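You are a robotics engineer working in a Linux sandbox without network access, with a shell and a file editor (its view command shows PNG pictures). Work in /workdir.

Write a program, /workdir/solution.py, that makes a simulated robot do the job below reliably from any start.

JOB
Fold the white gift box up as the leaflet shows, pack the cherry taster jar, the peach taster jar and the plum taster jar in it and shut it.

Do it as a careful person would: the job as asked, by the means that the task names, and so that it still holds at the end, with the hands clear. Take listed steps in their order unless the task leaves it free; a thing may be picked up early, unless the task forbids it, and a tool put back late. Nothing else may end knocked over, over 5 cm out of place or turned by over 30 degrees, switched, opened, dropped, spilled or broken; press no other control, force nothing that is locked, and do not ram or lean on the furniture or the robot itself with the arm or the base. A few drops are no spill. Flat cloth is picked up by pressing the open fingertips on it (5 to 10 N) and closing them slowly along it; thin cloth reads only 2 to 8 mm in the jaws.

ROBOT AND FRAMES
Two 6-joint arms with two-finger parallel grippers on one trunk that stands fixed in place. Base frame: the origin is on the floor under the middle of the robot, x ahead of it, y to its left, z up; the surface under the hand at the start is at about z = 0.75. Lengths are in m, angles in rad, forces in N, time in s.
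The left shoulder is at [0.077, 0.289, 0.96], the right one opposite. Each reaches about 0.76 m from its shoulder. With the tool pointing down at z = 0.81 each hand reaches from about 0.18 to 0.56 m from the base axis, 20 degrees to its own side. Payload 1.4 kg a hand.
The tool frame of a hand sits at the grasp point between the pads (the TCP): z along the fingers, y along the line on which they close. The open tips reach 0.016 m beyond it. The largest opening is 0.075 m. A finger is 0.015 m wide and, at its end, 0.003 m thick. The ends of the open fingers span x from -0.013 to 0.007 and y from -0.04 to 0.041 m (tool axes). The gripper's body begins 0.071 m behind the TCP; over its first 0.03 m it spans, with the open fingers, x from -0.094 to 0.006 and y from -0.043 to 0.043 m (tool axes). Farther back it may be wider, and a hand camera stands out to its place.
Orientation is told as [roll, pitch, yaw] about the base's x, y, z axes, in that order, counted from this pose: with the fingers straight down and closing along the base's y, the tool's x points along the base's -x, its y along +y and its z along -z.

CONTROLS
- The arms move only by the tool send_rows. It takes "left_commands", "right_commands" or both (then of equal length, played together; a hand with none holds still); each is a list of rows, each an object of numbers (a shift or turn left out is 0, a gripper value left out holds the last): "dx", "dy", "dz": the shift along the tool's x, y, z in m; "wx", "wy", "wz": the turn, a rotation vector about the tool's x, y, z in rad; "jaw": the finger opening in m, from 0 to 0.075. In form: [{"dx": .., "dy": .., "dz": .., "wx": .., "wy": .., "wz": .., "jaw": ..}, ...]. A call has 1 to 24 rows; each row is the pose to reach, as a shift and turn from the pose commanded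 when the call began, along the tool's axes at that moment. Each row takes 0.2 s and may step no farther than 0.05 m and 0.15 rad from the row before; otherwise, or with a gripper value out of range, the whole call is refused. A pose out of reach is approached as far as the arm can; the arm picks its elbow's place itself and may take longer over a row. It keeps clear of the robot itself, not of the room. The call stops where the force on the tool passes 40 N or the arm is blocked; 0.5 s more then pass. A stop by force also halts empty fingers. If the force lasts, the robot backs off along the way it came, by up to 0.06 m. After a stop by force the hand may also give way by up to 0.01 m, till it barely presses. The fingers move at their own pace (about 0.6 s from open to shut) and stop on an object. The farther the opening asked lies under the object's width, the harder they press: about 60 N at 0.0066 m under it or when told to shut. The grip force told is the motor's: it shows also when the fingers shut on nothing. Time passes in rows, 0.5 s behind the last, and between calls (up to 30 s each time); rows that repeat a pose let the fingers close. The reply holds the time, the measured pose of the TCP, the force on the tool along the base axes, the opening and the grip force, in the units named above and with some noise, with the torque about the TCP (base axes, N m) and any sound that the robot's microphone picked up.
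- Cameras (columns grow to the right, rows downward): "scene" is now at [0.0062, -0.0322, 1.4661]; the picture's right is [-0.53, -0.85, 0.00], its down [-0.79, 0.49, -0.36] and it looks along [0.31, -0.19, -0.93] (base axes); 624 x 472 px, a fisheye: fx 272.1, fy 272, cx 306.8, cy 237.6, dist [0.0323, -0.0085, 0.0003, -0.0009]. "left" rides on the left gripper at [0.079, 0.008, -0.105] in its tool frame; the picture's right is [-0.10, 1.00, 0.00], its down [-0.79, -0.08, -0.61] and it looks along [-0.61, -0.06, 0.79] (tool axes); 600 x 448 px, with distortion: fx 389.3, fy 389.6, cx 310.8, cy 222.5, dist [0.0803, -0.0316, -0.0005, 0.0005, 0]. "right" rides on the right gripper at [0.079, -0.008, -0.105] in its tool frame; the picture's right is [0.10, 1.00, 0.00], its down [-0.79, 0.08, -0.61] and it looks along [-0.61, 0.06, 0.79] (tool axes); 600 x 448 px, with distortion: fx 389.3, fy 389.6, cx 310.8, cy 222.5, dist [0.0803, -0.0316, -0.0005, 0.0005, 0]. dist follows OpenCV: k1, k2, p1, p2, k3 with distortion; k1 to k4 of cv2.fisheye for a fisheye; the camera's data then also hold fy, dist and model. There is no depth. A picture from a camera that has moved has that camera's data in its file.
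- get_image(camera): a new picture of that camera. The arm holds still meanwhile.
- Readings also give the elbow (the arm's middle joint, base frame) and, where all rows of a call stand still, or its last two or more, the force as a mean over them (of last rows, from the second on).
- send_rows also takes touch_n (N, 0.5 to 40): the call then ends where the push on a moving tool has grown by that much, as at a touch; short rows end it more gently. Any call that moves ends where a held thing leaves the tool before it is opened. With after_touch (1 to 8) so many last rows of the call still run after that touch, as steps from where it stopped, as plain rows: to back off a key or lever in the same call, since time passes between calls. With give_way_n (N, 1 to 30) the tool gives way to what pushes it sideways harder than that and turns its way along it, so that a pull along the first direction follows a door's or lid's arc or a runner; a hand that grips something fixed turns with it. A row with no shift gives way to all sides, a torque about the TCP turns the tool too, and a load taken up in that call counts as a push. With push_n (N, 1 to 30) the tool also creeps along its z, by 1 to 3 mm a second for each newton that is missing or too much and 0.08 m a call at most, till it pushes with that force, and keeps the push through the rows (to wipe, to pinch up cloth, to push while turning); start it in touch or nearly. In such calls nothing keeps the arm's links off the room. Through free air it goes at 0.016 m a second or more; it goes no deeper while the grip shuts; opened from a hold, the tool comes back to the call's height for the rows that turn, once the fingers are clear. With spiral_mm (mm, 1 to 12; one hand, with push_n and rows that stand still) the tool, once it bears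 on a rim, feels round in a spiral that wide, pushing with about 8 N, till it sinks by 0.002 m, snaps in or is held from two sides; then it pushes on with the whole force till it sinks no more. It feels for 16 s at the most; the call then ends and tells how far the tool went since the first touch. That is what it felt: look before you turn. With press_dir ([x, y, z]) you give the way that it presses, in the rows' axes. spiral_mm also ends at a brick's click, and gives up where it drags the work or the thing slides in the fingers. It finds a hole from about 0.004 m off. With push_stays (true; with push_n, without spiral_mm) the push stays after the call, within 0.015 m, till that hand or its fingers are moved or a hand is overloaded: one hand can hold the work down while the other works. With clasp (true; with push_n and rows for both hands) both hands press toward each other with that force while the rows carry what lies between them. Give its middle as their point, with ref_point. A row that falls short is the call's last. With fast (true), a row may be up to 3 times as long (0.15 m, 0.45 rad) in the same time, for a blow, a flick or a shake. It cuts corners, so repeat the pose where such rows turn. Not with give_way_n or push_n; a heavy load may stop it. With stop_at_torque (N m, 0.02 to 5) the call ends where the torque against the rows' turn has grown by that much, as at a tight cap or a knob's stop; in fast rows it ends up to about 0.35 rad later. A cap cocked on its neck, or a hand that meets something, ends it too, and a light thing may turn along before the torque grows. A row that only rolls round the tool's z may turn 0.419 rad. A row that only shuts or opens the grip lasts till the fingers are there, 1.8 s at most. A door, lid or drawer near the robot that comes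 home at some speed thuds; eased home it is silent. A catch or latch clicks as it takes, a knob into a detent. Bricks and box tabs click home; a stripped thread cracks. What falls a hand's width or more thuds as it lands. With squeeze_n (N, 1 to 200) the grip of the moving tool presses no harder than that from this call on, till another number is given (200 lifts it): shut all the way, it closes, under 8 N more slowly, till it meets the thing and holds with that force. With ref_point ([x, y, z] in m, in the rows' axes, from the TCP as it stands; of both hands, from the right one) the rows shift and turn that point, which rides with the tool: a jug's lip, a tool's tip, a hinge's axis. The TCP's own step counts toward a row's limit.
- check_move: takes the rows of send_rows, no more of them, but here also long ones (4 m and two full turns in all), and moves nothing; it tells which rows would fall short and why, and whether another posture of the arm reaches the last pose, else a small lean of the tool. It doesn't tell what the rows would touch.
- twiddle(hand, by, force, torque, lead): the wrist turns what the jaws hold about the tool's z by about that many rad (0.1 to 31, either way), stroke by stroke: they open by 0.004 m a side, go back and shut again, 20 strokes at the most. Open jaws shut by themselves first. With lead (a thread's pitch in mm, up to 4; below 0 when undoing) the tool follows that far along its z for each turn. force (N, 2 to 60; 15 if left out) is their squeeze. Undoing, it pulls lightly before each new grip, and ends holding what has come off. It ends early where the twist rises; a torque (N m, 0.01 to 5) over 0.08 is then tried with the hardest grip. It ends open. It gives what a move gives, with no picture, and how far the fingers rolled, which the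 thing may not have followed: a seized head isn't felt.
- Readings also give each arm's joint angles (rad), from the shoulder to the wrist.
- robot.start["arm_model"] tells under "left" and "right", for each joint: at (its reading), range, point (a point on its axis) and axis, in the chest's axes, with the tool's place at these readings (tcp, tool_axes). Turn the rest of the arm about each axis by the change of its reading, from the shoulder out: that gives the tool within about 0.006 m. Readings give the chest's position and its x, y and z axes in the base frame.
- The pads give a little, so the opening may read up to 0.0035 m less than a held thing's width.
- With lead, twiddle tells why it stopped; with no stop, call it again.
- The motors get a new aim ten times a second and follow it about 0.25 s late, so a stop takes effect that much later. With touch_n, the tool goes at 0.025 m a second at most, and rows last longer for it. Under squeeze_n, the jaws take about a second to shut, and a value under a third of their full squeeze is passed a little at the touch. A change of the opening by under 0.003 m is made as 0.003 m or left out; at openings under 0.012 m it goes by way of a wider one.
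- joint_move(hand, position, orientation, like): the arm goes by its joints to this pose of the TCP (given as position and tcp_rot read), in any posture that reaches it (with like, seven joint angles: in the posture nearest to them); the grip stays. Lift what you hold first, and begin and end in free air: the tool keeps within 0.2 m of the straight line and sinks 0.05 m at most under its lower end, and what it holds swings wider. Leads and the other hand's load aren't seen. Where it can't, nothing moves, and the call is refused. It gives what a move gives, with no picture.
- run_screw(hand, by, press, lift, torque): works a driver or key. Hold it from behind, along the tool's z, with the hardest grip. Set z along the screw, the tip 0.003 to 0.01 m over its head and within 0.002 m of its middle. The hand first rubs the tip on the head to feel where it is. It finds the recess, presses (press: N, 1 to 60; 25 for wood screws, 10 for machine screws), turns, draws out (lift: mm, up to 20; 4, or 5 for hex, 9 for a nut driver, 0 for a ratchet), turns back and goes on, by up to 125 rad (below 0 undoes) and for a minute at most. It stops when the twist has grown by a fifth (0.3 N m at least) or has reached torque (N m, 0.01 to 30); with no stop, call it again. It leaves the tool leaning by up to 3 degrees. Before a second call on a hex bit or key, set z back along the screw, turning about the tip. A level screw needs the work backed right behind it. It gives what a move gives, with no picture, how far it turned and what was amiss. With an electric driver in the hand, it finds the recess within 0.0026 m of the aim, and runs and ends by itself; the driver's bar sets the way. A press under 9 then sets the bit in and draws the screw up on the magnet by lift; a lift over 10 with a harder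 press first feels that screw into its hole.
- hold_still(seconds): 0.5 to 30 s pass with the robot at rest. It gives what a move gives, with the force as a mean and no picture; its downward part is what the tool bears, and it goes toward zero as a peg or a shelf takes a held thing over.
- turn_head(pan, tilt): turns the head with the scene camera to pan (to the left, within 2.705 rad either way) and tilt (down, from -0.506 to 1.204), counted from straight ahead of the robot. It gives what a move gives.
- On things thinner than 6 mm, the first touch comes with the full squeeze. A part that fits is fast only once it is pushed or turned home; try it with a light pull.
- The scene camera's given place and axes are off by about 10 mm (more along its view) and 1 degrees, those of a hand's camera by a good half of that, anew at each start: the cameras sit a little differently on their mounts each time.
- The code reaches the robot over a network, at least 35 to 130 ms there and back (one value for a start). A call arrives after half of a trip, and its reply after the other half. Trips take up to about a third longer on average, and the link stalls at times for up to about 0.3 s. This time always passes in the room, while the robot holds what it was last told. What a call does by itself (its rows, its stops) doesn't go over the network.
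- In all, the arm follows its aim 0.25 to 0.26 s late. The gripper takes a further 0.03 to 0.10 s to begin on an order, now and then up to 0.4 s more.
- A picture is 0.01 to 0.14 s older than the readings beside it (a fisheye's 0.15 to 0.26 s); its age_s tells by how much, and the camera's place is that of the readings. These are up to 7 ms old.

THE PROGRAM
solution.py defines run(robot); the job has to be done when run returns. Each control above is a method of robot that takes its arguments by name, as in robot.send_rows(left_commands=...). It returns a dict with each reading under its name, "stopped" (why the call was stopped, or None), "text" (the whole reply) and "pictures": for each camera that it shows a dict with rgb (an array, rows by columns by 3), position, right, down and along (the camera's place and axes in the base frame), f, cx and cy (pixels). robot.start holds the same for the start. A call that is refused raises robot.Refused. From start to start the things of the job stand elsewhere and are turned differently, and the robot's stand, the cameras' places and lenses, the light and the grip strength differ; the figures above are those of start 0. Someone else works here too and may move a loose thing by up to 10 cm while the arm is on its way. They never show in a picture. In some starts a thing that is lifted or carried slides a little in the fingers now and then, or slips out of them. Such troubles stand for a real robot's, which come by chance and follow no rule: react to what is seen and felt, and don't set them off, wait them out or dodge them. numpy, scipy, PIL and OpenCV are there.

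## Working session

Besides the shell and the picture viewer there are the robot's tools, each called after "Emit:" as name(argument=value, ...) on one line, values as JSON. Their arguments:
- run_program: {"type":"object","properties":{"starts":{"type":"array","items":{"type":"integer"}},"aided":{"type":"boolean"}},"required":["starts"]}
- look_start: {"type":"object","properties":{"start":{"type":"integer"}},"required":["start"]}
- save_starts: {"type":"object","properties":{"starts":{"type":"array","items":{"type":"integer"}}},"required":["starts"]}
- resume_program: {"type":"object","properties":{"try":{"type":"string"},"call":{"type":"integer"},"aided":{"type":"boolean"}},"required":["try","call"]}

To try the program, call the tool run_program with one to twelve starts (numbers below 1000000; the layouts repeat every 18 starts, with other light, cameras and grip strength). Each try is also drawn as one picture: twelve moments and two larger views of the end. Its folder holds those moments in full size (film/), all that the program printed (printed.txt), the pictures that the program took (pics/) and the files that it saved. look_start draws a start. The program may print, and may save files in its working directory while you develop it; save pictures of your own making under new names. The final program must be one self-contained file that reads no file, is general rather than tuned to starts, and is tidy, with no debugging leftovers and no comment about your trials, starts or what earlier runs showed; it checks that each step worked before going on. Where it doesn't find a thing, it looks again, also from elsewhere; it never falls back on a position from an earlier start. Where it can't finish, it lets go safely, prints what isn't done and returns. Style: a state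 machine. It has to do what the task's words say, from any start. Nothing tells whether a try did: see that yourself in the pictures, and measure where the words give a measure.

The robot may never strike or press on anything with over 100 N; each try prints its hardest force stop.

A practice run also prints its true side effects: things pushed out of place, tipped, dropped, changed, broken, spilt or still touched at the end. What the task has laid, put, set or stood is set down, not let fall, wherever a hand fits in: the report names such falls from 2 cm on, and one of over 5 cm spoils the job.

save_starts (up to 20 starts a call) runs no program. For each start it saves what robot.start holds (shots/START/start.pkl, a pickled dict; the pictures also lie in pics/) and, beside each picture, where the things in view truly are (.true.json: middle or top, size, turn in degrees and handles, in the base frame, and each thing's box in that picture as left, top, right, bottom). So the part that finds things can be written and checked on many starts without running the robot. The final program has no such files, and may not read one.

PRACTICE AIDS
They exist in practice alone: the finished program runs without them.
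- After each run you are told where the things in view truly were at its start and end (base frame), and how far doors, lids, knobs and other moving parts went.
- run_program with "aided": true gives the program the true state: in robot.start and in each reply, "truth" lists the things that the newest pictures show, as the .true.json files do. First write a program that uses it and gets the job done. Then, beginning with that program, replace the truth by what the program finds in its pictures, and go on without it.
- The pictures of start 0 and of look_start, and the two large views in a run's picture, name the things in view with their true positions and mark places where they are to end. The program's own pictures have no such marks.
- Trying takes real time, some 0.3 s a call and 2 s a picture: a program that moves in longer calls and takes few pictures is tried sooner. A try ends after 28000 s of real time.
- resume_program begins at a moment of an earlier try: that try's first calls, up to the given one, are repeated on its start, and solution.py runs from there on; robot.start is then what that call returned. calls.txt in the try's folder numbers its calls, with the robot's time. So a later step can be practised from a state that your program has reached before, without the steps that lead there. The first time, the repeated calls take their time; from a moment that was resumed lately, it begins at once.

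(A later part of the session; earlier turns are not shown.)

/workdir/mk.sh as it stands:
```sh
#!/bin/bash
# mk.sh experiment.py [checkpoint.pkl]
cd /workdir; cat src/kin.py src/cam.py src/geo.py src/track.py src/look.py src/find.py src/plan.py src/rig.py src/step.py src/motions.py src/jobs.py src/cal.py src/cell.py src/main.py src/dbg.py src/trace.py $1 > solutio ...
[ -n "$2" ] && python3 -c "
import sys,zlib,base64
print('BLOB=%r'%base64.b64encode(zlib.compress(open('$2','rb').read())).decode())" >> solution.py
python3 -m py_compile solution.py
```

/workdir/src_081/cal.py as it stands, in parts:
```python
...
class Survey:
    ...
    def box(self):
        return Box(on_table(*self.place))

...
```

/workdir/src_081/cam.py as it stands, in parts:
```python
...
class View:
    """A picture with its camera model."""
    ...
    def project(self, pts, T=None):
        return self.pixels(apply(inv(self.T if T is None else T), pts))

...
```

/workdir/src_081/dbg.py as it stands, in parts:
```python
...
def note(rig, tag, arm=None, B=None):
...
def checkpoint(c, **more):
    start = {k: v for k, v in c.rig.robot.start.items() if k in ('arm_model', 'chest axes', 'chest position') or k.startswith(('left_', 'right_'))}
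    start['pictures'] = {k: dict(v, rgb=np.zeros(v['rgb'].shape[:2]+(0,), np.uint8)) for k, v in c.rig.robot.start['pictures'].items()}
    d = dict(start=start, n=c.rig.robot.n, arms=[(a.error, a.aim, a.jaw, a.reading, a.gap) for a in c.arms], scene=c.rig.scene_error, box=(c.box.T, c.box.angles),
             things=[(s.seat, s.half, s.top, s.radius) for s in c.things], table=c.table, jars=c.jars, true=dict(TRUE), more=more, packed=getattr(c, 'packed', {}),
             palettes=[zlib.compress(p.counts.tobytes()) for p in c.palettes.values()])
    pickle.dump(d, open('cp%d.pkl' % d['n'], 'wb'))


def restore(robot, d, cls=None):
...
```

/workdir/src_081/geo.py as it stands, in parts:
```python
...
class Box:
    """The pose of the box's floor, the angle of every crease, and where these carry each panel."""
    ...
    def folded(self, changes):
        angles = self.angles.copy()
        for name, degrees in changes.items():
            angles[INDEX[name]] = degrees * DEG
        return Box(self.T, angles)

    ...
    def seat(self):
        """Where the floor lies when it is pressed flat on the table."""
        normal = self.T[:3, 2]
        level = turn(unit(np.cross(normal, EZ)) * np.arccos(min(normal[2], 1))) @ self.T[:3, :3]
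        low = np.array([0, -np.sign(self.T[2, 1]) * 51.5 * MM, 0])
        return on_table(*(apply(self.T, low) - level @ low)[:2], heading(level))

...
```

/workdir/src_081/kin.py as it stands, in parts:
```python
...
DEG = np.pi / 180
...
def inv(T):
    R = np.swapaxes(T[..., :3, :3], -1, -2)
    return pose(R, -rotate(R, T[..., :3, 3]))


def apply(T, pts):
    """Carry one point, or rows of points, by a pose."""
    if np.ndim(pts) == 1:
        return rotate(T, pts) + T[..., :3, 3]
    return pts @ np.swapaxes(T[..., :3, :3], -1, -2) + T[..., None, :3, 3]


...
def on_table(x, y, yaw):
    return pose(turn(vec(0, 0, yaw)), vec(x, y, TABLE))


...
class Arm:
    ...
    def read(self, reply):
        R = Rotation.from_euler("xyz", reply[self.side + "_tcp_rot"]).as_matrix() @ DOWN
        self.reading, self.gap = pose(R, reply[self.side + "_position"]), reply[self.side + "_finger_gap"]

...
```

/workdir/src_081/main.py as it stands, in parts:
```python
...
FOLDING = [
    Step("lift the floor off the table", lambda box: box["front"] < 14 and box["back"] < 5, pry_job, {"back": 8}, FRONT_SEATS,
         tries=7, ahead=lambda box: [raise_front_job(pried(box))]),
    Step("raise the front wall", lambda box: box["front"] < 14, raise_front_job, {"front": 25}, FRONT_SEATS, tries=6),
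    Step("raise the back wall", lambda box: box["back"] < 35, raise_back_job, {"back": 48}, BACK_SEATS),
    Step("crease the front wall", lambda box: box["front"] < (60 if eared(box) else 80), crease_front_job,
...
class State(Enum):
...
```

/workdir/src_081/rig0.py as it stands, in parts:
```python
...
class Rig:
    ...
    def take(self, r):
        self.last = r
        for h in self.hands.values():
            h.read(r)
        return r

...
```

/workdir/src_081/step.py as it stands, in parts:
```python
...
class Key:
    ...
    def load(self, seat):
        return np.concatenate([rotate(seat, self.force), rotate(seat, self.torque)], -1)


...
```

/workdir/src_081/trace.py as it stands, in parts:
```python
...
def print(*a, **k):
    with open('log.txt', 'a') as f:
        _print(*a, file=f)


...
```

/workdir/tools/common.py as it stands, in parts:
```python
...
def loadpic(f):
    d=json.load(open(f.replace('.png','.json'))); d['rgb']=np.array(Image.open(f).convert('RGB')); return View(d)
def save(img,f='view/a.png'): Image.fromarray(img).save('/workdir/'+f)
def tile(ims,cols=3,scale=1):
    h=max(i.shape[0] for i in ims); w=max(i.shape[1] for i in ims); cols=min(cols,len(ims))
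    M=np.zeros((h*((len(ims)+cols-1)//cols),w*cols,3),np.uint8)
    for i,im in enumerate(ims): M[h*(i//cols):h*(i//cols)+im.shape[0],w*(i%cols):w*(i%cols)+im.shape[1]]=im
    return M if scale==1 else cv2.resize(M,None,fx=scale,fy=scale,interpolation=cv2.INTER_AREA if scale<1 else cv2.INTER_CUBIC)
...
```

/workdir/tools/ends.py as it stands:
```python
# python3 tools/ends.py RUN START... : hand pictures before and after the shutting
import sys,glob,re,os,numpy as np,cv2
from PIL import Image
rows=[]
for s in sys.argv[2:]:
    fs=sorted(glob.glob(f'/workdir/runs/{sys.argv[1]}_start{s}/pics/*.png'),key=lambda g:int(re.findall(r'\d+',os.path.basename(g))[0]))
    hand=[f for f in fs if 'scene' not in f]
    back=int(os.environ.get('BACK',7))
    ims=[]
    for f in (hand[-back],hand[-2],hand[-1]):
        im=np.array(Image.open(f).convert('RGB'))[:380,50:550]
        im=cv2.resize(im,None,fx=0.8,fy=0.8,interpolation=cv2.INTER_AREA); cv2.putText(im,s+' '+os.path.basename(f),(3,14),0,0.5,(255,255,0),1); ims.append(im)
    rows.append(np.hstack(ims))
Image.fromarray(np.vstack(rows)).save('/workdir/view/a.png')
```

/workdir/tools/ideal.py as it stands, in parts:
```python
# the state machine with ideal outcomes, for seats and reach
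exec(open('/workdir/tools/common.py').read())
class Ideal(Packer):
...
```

```bash
cd /workdir; grep -l restore exp/*.py | tail -3; cat $(grep -l restore exp/*.py | sort -V | tail -1); sed -n 1,34p src/dbg.py; cat > /tmp/t3.py <<'EOF'
exec(open('/workdir/tools/common.py').read())
fs=[f for f in glob.glob('/workdir/runs/08[12]_*/pics/*.json') if 'scene' not in f and 'true' not in f]
best=[]
for f in fs:
    d=json.load(open(f)); p=np.array(d['position']); a=np.array(d['along']); dn=np.array(d['down'])
    t=np.array([0.05,0,0.78])-p; R=np.array([d['right'],d['down'],d['along']]); c=R@t
    if c[2]>0 and abs(c[0]/c[2])<0.5 and -0.45<c[1]/c[2]<0.0: best.append((p[2],f))
best.sort(); print(len(best))
ims=[]
for z,f in best[:6]:
    v=loadpic(f.replace('.json','.png')); im=v.rgb.copy()
    for pts,col in (([(0.16,y,0.9) for y in np.arange(-.42,.43,.02)],(0,255,0)),([(0.16,y,0.85) for y in np.arange(-.42,.43,.02)],(255,255,0)),([(0.16,y,0.80) for y in np.arange(-.42,.43,.02)],(255,0,255)),([(sx*.06,sy*.06,0.75) for sx in(1,-1) for sy in (1,-1)],(0,255,255))):
        for q in v.project(np.array(pts)):
            if abs(q).max()<2000: cv2.circle(im,(int(q[0]),int(q[1])),2,col,-1)
    ims.append(np.clip(im*1.5,0,255).astype(np.uint8))
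save(tile(ims,3,0.75))
EOF
OMP_NUM_THREADS=1 python3 /tmp/t3.py
```

```text
exp/e42.py
exp/e43.py
exp/e44.py
def run(robot):
    global VERBOSE
    c=restore(robot,BLOB); rig=c.rig
    c.tray.top=0.006
    VERBOSE=1
    for a in c.arms: c.park(a)
    s=rig.sight()
    for n in LIDS:
        score,c.jars[n]=find_jar(s,n,c.tray.seat[:3,3]+4*MM*EZ,0.16); print(n,score,c.jars[n])
    for n,x in zip(LIDS,(-47,0,47)):
        slot=vec(x,-4,3)*MM
        for _ in range(3):
            foot=c.jars.pop(n)
            ch=Job(c,Ferry(c.box,foot,slot)).best(); explain(ch)
            if ch.room>0.5: break
            far=Job(c,Ferry(c.box,foot,vec(47,-4,3)*MM)).search(c.arms[::-1],0.3,[1]*15,np.r_[0.3,1.0,0,0.02,-0.5,0.40,0.05,-2.1]); explain(far)
            c.jars[n]=foot
            c.carry_to(on_table(0.40,0.05,-2.15)); aided_look(c); checkpoint(c,**c.more)
        arm=ch.arms[0]
        c.park(ch.arms[1]); c.travel(arm,arm.solve(c.box.seat()@ch.keys[0][0].T)[0],WIDE)
        score,foot2=find_jar(rig.sight(arm),n,foot,0.05); print('near',score,foot2,TRUE.get(n+' taster jar'))
        ch=Job(c,Ferry(c.box,foot2,slot)).search(ch.arms,0,[1]*4,ch.x); explain(ch)
        VERBOSE=2
        c.perform(Choice(Job(c,Ferry(c.box,foot2,None)),ch.arms,ch.x,0))
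        arm.laden=True
        c.perform(Choice(Job(c,Ferry(c.box,None,slot)),ch.arms,ch.x,0))
        arm.laden=False
        VERBOSE=1
        score,foot2=find_jar(rig.sight(arm),n,apply(c.box.T,slot),0.05); print('in box',score,apply(inv(c.box.T),foot2)*1000,TRUE.get(n+' taster jar'))
        aided_look(c); checkpoint(c,**c.more)


np.set_printoptions(precision=3, suppress=True, linewidth=220)
SHORT = {'front wall': 'front', 'back wall': 'back', 'lid': 'lid', 'tuck flap': 'tuck'}
for _s, _l in (('left', -1), ('right', 1)):
    for _a, _b in (('front ear', 'front ear'), ('back ear', 'back ear'), ('outer wall', 'outer'), ('wall top', 'top'), ('inner wall', 'inner'), ('lid wing', 'wing')):
        SHORT[_s + ' ' + _a] = (_b, _l)
TRUE = {}


def short(name):
    if isinstance(name, str):
        return {'front': 'F', 'back': 'B', 'lid': 'L', 'tuck': 'TK'}.get(name, name)
    return 'lr'[name[1] > 0] + {'front ear': 'fe', 'back ear': 'be', 'outer': 'O', 'top': 'T', 'inner': 'I', 'wing': 'W'}[name[0]]


def truth(r):
    cur = {}
    tr = r.get('truth') or []
    for t in (tr['things'] if isinstance(tr, dict) else tr):
        n = t['name'].replace('white gift box', '').strip()
        cur[SHORT.get(n, n or 'box')] = t
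    TRUE.update(cur)
    return cur


def true_box():
    b = TRUE['box']
    return Box(on_table(b['centre'][0], b['centre'][1], b['yaw'] * DEG), [TRUE.get(p.name, {'now': 0})['now'] * DEG for p in PANELS])


def state_text(r):
    cur = truth(r)
    b = cur.get('box')
0Traceback (most recent call last):
  File "/tmp/t3.py", line 16, in <module>
    save(tile(ims,3,0.75))
         ~~~~^^^^^^^^^^^^
  File "<string>", line 10, in tile
ValueError: max() iterable argument is empty
```

View /workdir/view/a.png

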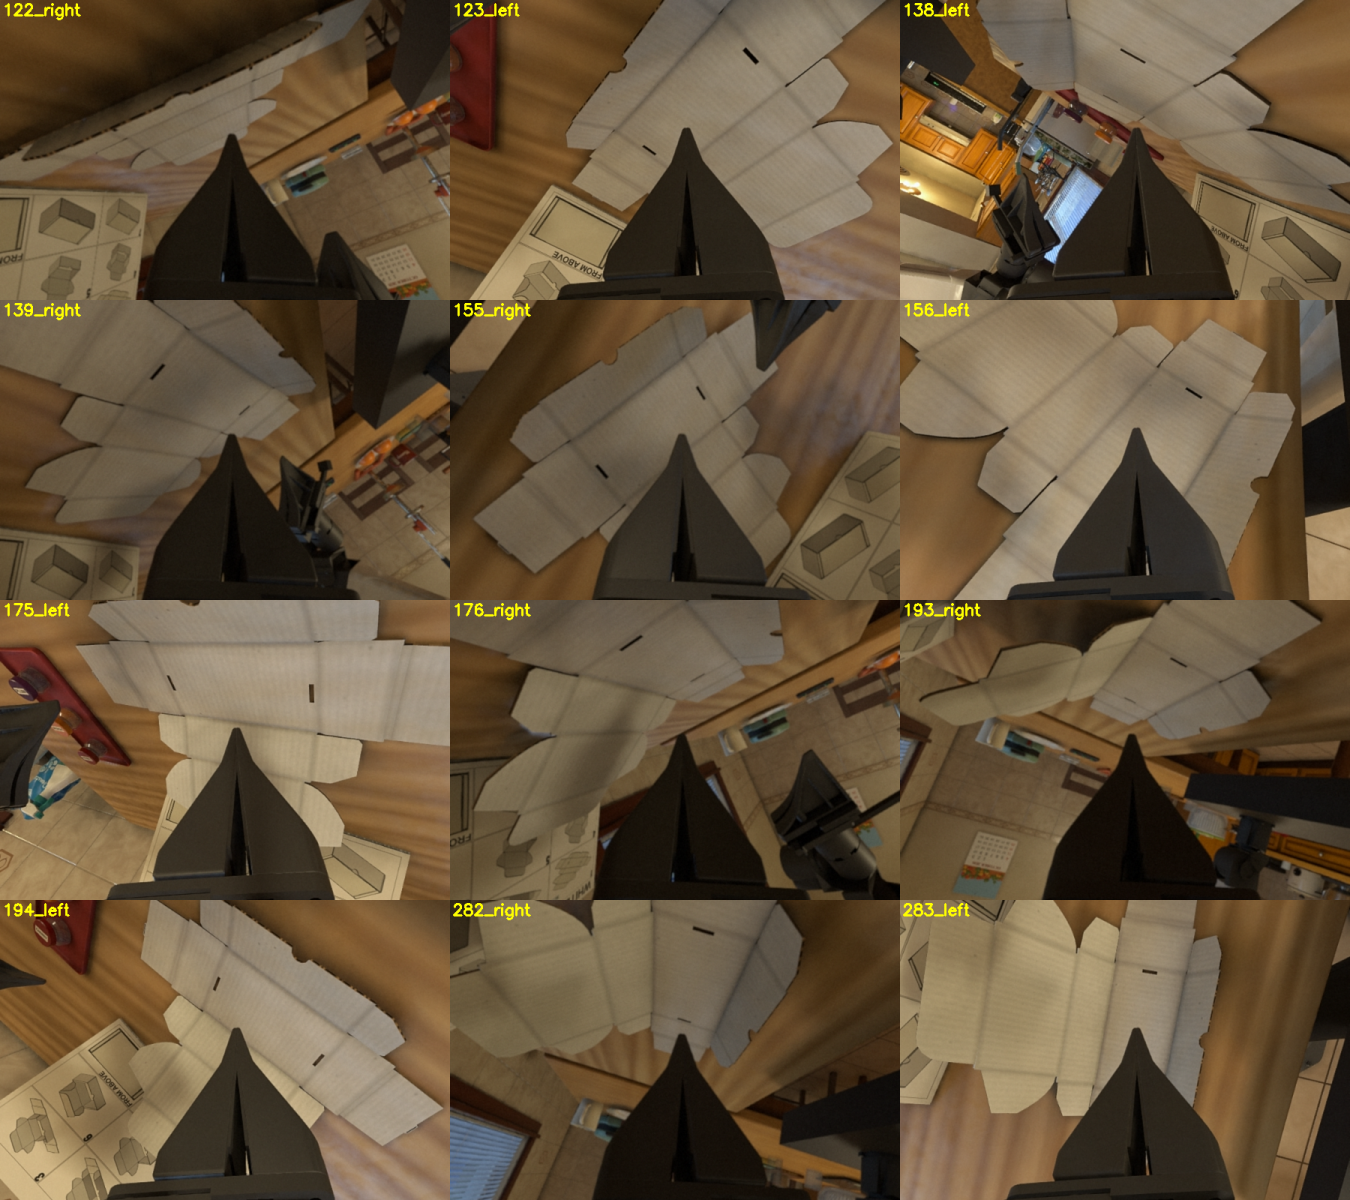

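```bash
cd /workdir; sed -i 's/abs(c\[0\]\/c\[2\])<0.5 and -0.45<c\[1\]\/c\[2\]<0.0: best.append((p\[2\],f))/abs(c[0]\/c[2])<0.72 and abs(c[1]\/c[2])<0.55: best.append((p[2],f))/' /tmp/t3.py; OMP_NUM_THREADS=1 python3 /tmp/t3.py
cat > exp/e49.py <<'EOF'
def run(robot):
    c = restore(robot, BLOB, Traced)
    for a in c.arms:
        a.read(robot.start); a.aim, a.jaw = a.reading, 0
    c.box = Box(on_table(0.418, 0.192, -86 * DEG)).folded({"front": 22, "back": 42})
    c.loose = ["back"]
    send = c.rig.send
    def fine(paths, options):
        if not (c.step is FOLDING[3] and "move_together" in c.rig.__dict__ and FINE[0]):
            return send(paths, options)
        n = min(24, len(next(iter(paths.values()))))
        for i in range(0, n, 4):
            r = send({a: p[i:min(i + 4, n)] for a, p in paths.items()}, options)
            if r is not None: return r + i
            c.rig.take(c.rig.robot.get_image(camera="scene") and c.rig.reply)
            note(c.rig, '   . .', list(paths)[-1], c.box.seat())
    FINE = [True]
    c.rig.send = fine
    c.STOP = lambda c: c.box["front"] > 78 and c.step is FOLDING[4] or c.counts[FOLDING[3]] >= 2 and not c.loose
    c.run(State.INSPECT)
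EOF
ls runs/083_start111 | grep cp | tr '\n' ' '; ./mk.sh exp/e49.py runs/083_start111/cp54.pkl || ./mk.sh exp/e49.py $(ls runs/083_start111/cp*.pkl | sort -V | tail -1)
```

```text
50
cp111.pkl cp125.pkl cp142.pkl cp159.pkl cp53.pkl cp69.pkl cp85.pkl cp94.pkl Traceback (most recent call last):
  File "<string>", line 3, in <module>
    print('BLOB=%r'%base64.b64encode(zlib.compress(open('runs/083_start111/cp54.pkl','rb').read())).decode())
                                                   ~~~~^^^^^^^^^^^^^^^^^^^^^^^^^^^^^^^^^^^
FileNotFoundError: [Errno 2] No such file or directory: 'runs/083_start111/cp54.pkl'
```

View /workdir/view/a.png

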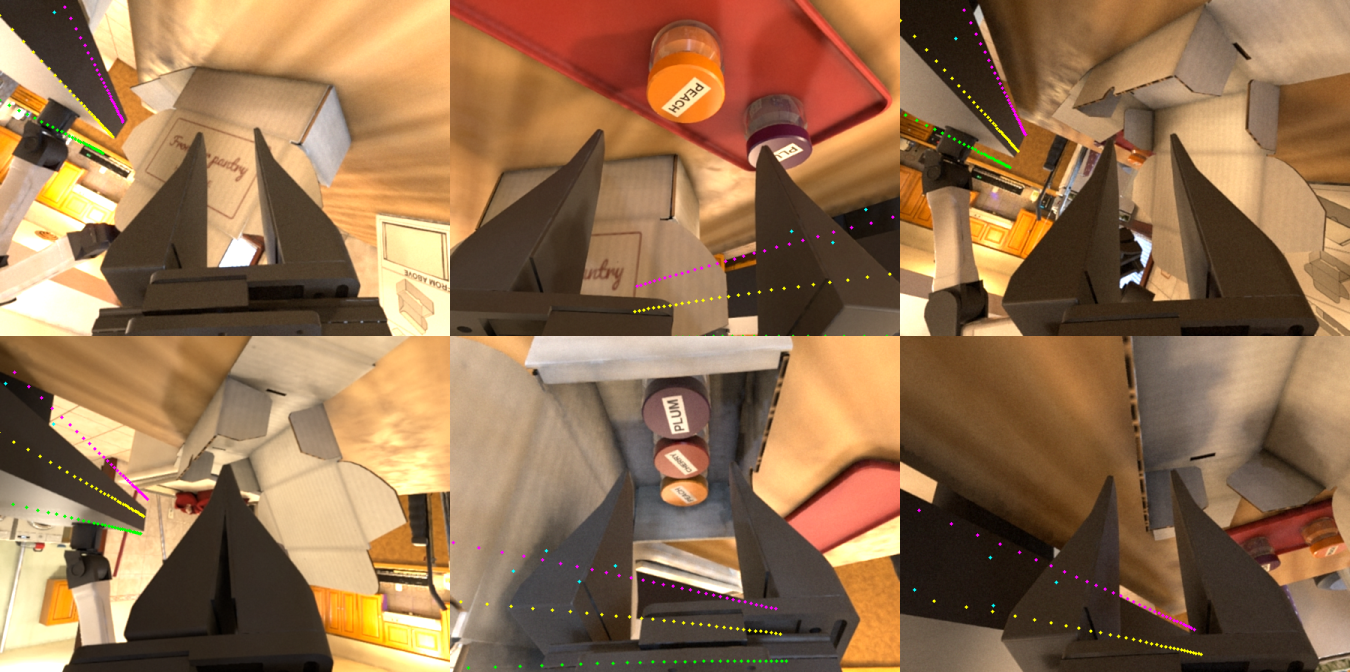

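```bash
cd /workdir; ./mk.sh exp/e49.py runs/083_start111/cp53.pkl; cat > /tmp/t4.py <<'EOF'
exec(open('/workdir/tools/common.py').read())
best=[]
for f in glob.glob('/workdir/runs/08[03]_*/look*.pkl')+glob.glob('/workdir/runs/07[56]_*/look*.pkl'):
    d=pickle.load(open(f,'rb'))
    for v,T,h in d['sights']:
        if v['fisheye']: continue
        c=apply(inv(T),np.array([0.08,0,0.76]))
        if c[2]>0 and abs(c[0]/c[2])<0.72 and -0.55<c[1]/c[2]<0.2: best.append((T[2,3],f,v,T))
best.sort(key=lambda b:b[0]); print(len(best))
ims=[]
for z,f,v,T in best[:4]:
    vv=View.__new__(View); vv.__dict__.update(v); im=cv2.imdecode(v['rgb'],1); im=(255*(im/255)**0.55).astype(np.uint8)
    L=lambda a,b:list(np.linspace(a,b,14))
    for pts,col in ((L((.16,-.42,.9),(.16,.42,.9)),(0,255,0)),(L((.16,-.42,.82),(.16,.42,.82)),(255,255,0)),(sum([L((sx*.06,sy*.06,.6),(sx*.06,sy*.06,.82)) for sx in(1,-1) for sy in (1,-1)],[]),(0,255,255)),(sum([L((.12,sy*.12,.6),(.12,sy*.12,.82)) for sy in (1,-1)],[]),(255,0,255))):
        for q in vv.project(np.array(pts),T):
            if abs(q).max()<2000: cv2.circle(im,(int(q[0]),int(q[1])),2,col,-1)
    ims.append(im); print(f,T[:3,3])
save(tile(ims,2))
EOF
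OMP_NUM_THREADS=1 python3 /tmp/t4.py
```

```text
31
/workdir/runs/083_start139/look175.pkl [ 0.483 -0.017  0.896]
/workdir/runs/080_start70/look162.pkl [0.433 0.405 0.917]
/workdir/runs/075_start27/look198.pkl [0.308 0.437 0.918]
/workdir/runs/075_start28/look244.pkl [0.44  0.413 0.92 ]
```

View /workdir/view/a.png

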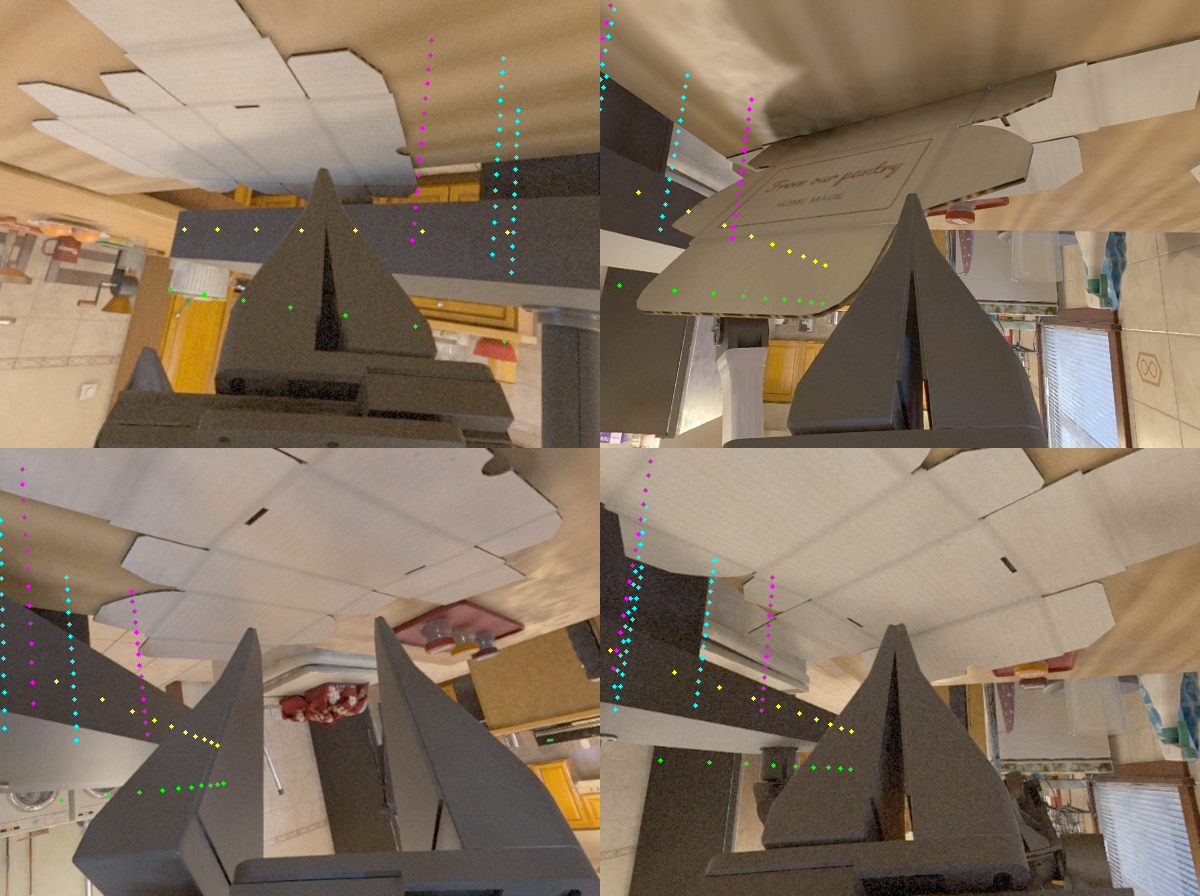

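Emit:
resume_program(try="082_start111", call=171, aided=true)

```text
start 111: the program ran to its end; ended at 562 s after 98 calls; force stops 0; side effects: none; picture: runs/084_start111/film.png
truly, at the start (base frame, m): white gift box middle [0.393, 0.142, 0.751], turned -56.0 degrees; cherry taster jar middle [0.543, -0.19, 0.773], turned 86.0 degrees; white gift box inside top [0.396, 0.145, 0.753], turned -56.0 degrees; peach taster jar middle [0.463, -0.185, 0.773], turned 86.0 degrees; plum taster jar middle [0.383, -0.18, 0.773], turned 86.0 degrees; white gift box front wall middle [0.325, 0.097, 0.751], turned to 0.0 degrees (shut 90.0, open 0.0); white gift box left front ear middle [0.263, 0.19, 0.751], turned to -0.0 degrees (shut 90.0, open 0.0); white gift box left outer wall middle [0.324, 0.245, 0.751], turned to -0.0 degrees (shut 90.0, open 0.0); white gift box left wall top middle [0.305, 0.273, 0.751], turned to -0.0 degrees (shut 90.0, open 0.0); white gift box right front ear middle [0.389, 0.004, 0.751], turned to -0.0 degrees (shut 90.0, open 0.0); white gift box left inner wall middle [0.286, 0.3, 0.751], turned to -0.0 degrees (shut 90.0, open 0.0); white gift box back wall middle [0.461, 0.188, 0.751], turned to -0.0 degrees (shut 90.0, open 0.0); white gift box left back ear middle [0.397, 0.281, 0.751], turned to 0.0 degrees (shut 90.0, open 0.0); white gift box right outer wall middle [0.462, 0.04, 0.751], turned to -0.0 degrees (shut 90.0, open 0.0); white gift box right wall top middle [0.481, 0.012, 0.751], turned to -0.0 degrees (shut 90.0, open 0.0); white gift box right back ear middle [0.523, 0.094, 0.751], turned to 0.0 degrees (shut 90.0, open 0.0)
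truly, at the end (base frame, m): white gift box middle [0.418, 0.192, 0.751], turned -87.0 degrees; cherry taster jar middle [0.543, -0.19, 0.773], turned 86.0 degrees; white gift box inside top [0.422, 0.193, 0.753], turned -87.0 degrees; peach taster jar middle [0.463, -0.185, 0.773], turned 86.0 degrees; plum taster jar middle [0.383, -0.18, 0.773], turned 86.0 degrees; white gift box left wall top middle [0.408, 0.35, 0.752], turned to 0.5 degrees (shut 90.0, open 0.0); white gift box left inner wall middle [0.406, 0.383, 0.753], turned to 0.1 degrees (shut 90.0, open 0.0); white gift box left outer wall middle [0.41, 0.316, 0.752], turned to 0.7 degrees (shut 90.0, open 0.0); white gift box left front ear middle [0.338, 0.3, 0.77], turned to 0.9 degrees (shut 90.0, open 0.0); white gift box left back ear middle [0.484, 0.309, 0.771], turned to -1.4 degrees (shut 90.0, open 0.0); white gift box left lid wing middle [0.546, 0.305, 0.825], turned to -1.3 degrees (shut 90.0, open 0.0); white gift box right front ear middle [0.351, 0.076, 0.77], turned to -1.3 degrees (shut 90.0, open 0.0); white gift box right wall top middle [0.428, 0.035, 0.752], turned to -0.3 degrees (shut 90.0, open 0.0); white gift box right outer wall middle [0.426, 0.069, 0.752], turned to 0.4 degrees (shut 90.0, open 0.0); white gift box right back ear middle [0.498, 0.085, 0.771], turned to 0.1 degrees (shut 90.0, open 0.0); white gift box right inner wall middle [0.43, 0.002, 0.752], turned to -0.3 degrees (shut 90.0, open 0.0)
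truly, parts that move: white gift box front wall turns from 90 (shut) to 0 (open) degrees: 0 at the start, 0 to 72.5 on the way, 39.6 at the end; white gift box left front ear turns from 90 (shut) to 0 (open) degrees: -0 at the start, -0 to 1.1 on the way, 0.9 at the end; white gift box left outer wall turns from 90 (shut) to 0 (open) degrees: -0 at the start, -0 to 3.1 on the way, 0.7 at the end; white gift box left wall top turns from 90 (shut) to 0 (open) degrees: -0 at the start, -0.1 to 0.5 on the way, 0.5 at the end; white gift box right front ear turns from 90 (shut) to 0 (open) degrees: -0 at the start, -3.4 to -0 on the way, -1.3 at the end; white gift box left inner wall turns from 90 (shut) to 0 (open) degrees: -0 at the start, -0 to 0.1 on the way, 0.1 at the end; white gift box back wall turns from 90 (shut) to 0 (open) degrees: -0 at the start, -0 to 114.6 on the way, 42.1 at the end; white gift box left back ear turns from 90 (shut) to 0 (open) degrees: 0 at the start, -3.2 to 0.1 on the way, -1.4 at the end
END 561 ['crease the front wall', 'crease the back wall'] troubles 0 crashes 0
```

```bash
cd /workdir; W=170 python3 tools/log.py 084 111 0 900 -v | sed 's/[lr][a-zA-Z]*=[-0-9]* //g; s/B=[0-9]* //; s/ g0//' | head -90
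```

```text
439 -- INSPECT n53
439 L.82 F=25 (.421 .194 y-87) E3,2 B+42
444 L.92  (.421 .194 y-87) E3,2 
444 -- PLAN n59
444 P crease front wall: l 7 .79 cpu 2
444 -- FOLD n59 crease front wall
451 do Press+Sweep l -.86 17 .14 -.30 3.38 24 -105 -.53 .50 3.24 80 -99 -.24 .05 3.65 .42 .19 -1.52
452    . . l -5,20,14 F 1,0,-2 ft1/1 | F=27 (418 192 y-87 t0)
452    . l -5,20,14 F 1,0,-2 ft1/1 | F=27 (418 192 y-87 t0)
454    . . l -10,14,2 F 0,-2,-11 ft13/2 | F=27 (418 192 y-87 t0)
456    . . l -10,14,1 F 0,-3,-19 ft19/1 | F=27 (418 192 y-87 t0)
456    . l -10,14,1 F 0,-3,-19 ft19/1 | F=27 (418 192 y-87 t0)
458    . . r 151,19,132 F 0,0,1 ft20/6 | F=27 (418 192 y-87 t0)
459    . . r 78,-23,132 F 0,0,-1 ft20/2 | F=27 (418 192 y-87 t0)
461    . . r 48,-132,53 F -2,2,-3 ft20/2 | F=27 (418 192 y-87 t0)
462    . . r 20,-103,20 F -1,1,-2 ft19/1 | F=27 (418 192 y-87 t0)
464    . . r 21,-74,48 F 0,1,1 ft18/3 | F=65 (418 192 y-87 t0)
466    . . r 34,-13,84 F 0,0,-2 ft19/2 | F=40 (418 192 y-87 t0)
467    . . r 69,1,33 F 0,0,-1 ft19/6 | F=40 (418 192 y-87 t0)
469    . . r 87,-10,2 F 0,0,-3 ft18/10 | F=40 (418 192 y-87 t0)
469    . r 87,-10,2 F 0,0,-3 ft18/10 | F=40 (418 192 y-87 t0)
470    . . r 87,-10,1 F 0,2,-11 ft19/11 | F=40 (418 192 y-87 t0)
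472    . . r 87,-10,1 F 0,2,-11 ft18/11 | F=40 (418 192 y-87 t0)
484    . r 87,-10,1 F 0,2,-11 ft19/10 | F=40 (418 192 y-87 t0)
486    . . r 87,-12,18 F 0,-1,1 ft18/13 | F=40 (418 192 y-87 t0)
487    . . r 98,-11,88 F 0,-1,1 ft20/1 | F=40 (418 192 y-87 t0)
487    . r 98,-11,88 F 0,-1,1 ft20/1 | F=40 (418 192 y-87 t0)
489    . . l -3,18,9 F 0,0,0 ft3/1 | F=40 (418 192 y-87 t0)
490    . . l -6,26,39 F -1,0,2 ft5/0 | F=40 (418 192 y-87 t0)
490    . l -6,26,39 F -1,0,2 ft5/0 | F=40 (418 192 y-87 t0)
490 -- INSPECT n97
490 L.92 F=41 (.419 .194 y-87) E1,2 
499 L.77  (.420 .194 y-87) E2,2 
499 -- PLAN n103
499 P crease front wall: l 7 .78 cpu 2
499 -- FOLD n103 crease front wall
508 do Press+Sweep l -2.25 19 .38 -.06 1.01 24 -105 -.63 .52 2.62 80 -99 -.07 .20 1.26 .42 .19 -1.51
510    . . l -5,22,14 F 1,0,-2 ft1/2 | F=40 (418 192 y-87 t0)
510    . l -5,22,14 F 1,0,-2 ft1/2 | F=40 (418 192 y-87 t0)
512    . . l -9,16,2 F 0,-2,-12 ft14/1 | F=40 (418 192 y-87 t0)
513    . . l -9,15,1 F 0,-3,-19 ft19/3 | F=40 (418 192 y-87 t0)
513    . l -9,15,1 F 0,-3,-19 ft19/3 | F=40 (418 192 y-87 t0)
515    . . r 82,-67,180 F 1,0,0 ft19/3 | F=40 (418 192 y-87 t0)
517    . . r 81,-6,178 F -1,1,-1 ft19/1 | F=40 (418 192 y-87 t0)
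519    . . r 62,-49,124 F -2,1,-2 ft18/5 | F=40 (418 192 y-87 t0)
520    . . r 50,-129,58 F -1,0,-1 ft19/3 | F=40 (418 192 y-87 t0)
522    . . r 20,-99,32 F -1,1,-2 ft19/4 | F=40 (418 192 y-87 t0)
524    . . r 19,-71,54 F 1,1,1 ft18/7 | F=72 (418 192 y-87 t0)
525    . . r 28,-17,80 F 0,0,-1 ft18/5 | F=40 (418 192 y-87 t0)
527    . . r 50,0,55 F 0,0,0 ft19/12 | F=40 (418 192 y-87 t0)
528    . . r 75,1,19 F 0,-1,1 ft18/8 | F=40 (418 192 y-87 t0)
530    . . r 87,-3,3 F 0,0,-3 ft18/7 | F=40 (418 192 y-87 t0)
530    . r 87,-3,3 F 0,0,-3 ft18/7 | F=40 (418 192 y-87 t0)
531    . . r 88,-3,1 F 1,2,-10 ft19/11 | F=40 (418 192 y-87 t0)
533    . . r 88,-3,1 F 1,2,-10 ft18/12 | F=40 (418 192 y-87 t0)
546    . r 88,-3,1 F 1,2,-10 ft19/11 | F=40 (418 192 y-87 t0)
547    . . r 88,-8,19 F 0,0,1 ft18/14 | F=40 (418 192 y-87 t0)
549    . . r 87,-19,85 F 0,0,1 ft18/7 | F=40 (418 192 y-87 t0)
549    . r 87,-19,85 F 0,0,1 ft18/7 | F=40 (418 192 y-87 t0)
550    . . l -7,18,7 F 0,0,0 ft7/2 | F=40 (418 192 y-87 t0)
551    . . l -17,20,40 F 0,0,1 ft0/1 | F=40 (418 192 y-87 t0)
551    . l -17,20,40 F 0,0,1 ft0/1 | F=40 (418 192 y-87 t0)
551 -- INSPECT n145
551 L.82 F=60 (.415 .193 y-88) E-3,1 F+20 rbe-8 rO+10 lfe-12
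561 L.75 F=40 TK=21 (.420 .195 y-87) E2,3 TK+20
Not done: crease front wall; crease back wall; fold right front ear in; fold right back ear in; fold left front ear in; fold left back ear in; raise right side wall; rais
561 END ['crease front wall', 'crease back wall', 'fold right front ear in', 'fold right back ear in', 'fold left front ear in', 'fold left back ear in', 'raise right sid
```

```bash
cd /workdir; ls; wc -l src/*.py; cat final.sh mk.sh; cmp final_081.py solution.py
```

```text
__pycache__
exp
final.sh
final_081.py
go.sh
last.sh
mk.sh
old
pics
runs
shots
show.sh
show2.sh
solution.py
src
src_073
src_074
src_075
src_076
src_080
src_081
src_081_pre
start0
surveys
tools
view
    81 src/cal.py
    52 src/cam.py
   248 src/cell.py
   138 src/dbg.py
   113 src/find.py
   132 src/geo.py
     7 src/head.py
   124 src/jobs.py
   248 src/kin.py
   162 src/look.py
   384 src/main.py
   413 src/motions.py
   210 src/plan.py
   124 src/rig.py
   120 src/rig0.py
   146 src/step.py
   112 src/trace.py
   182 src/track.py
  2996 total
#!/bin/bash
cd /workdir; cat src/head.py src/kin.py src/cam.py src/geo.py src/track.py src/look.py src/find.py src/plan.py src/rig.py src/step.py src/motions.py src/jobs.py src/cal.py src/cell.py src/main.py > ${1:-solution.py}
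python3 -m py_compile ${1:-solution.py}
#!/bin/bash
# mk.sh experiment.py [checkpoint.pkl]
cd /workdir; cat src/kin.py src/cam.py src/geo.py src/track.py src/look.py src/find.py src/plan.py src/rig.py src/step.py src/motions.py src/jobs.py src/cal.py src/cell.py src/main.py src/dbg.py src/trace.py $1 > solution.py
[ -n "$2" ] && python3 -c "
import sys,zlib,base64
print('BLOB=%r'%base64.b64encode(zlib.compress(open('$2','rb').read())).decode())" >> solution.py
python3 -m py_compile solution.py
final_081.py solution.py differ: byte 1, line 1
```

```bash
cd /workdir; python3 tools/ends.py 082 112 119 126 133
```

```text
(no output)
```

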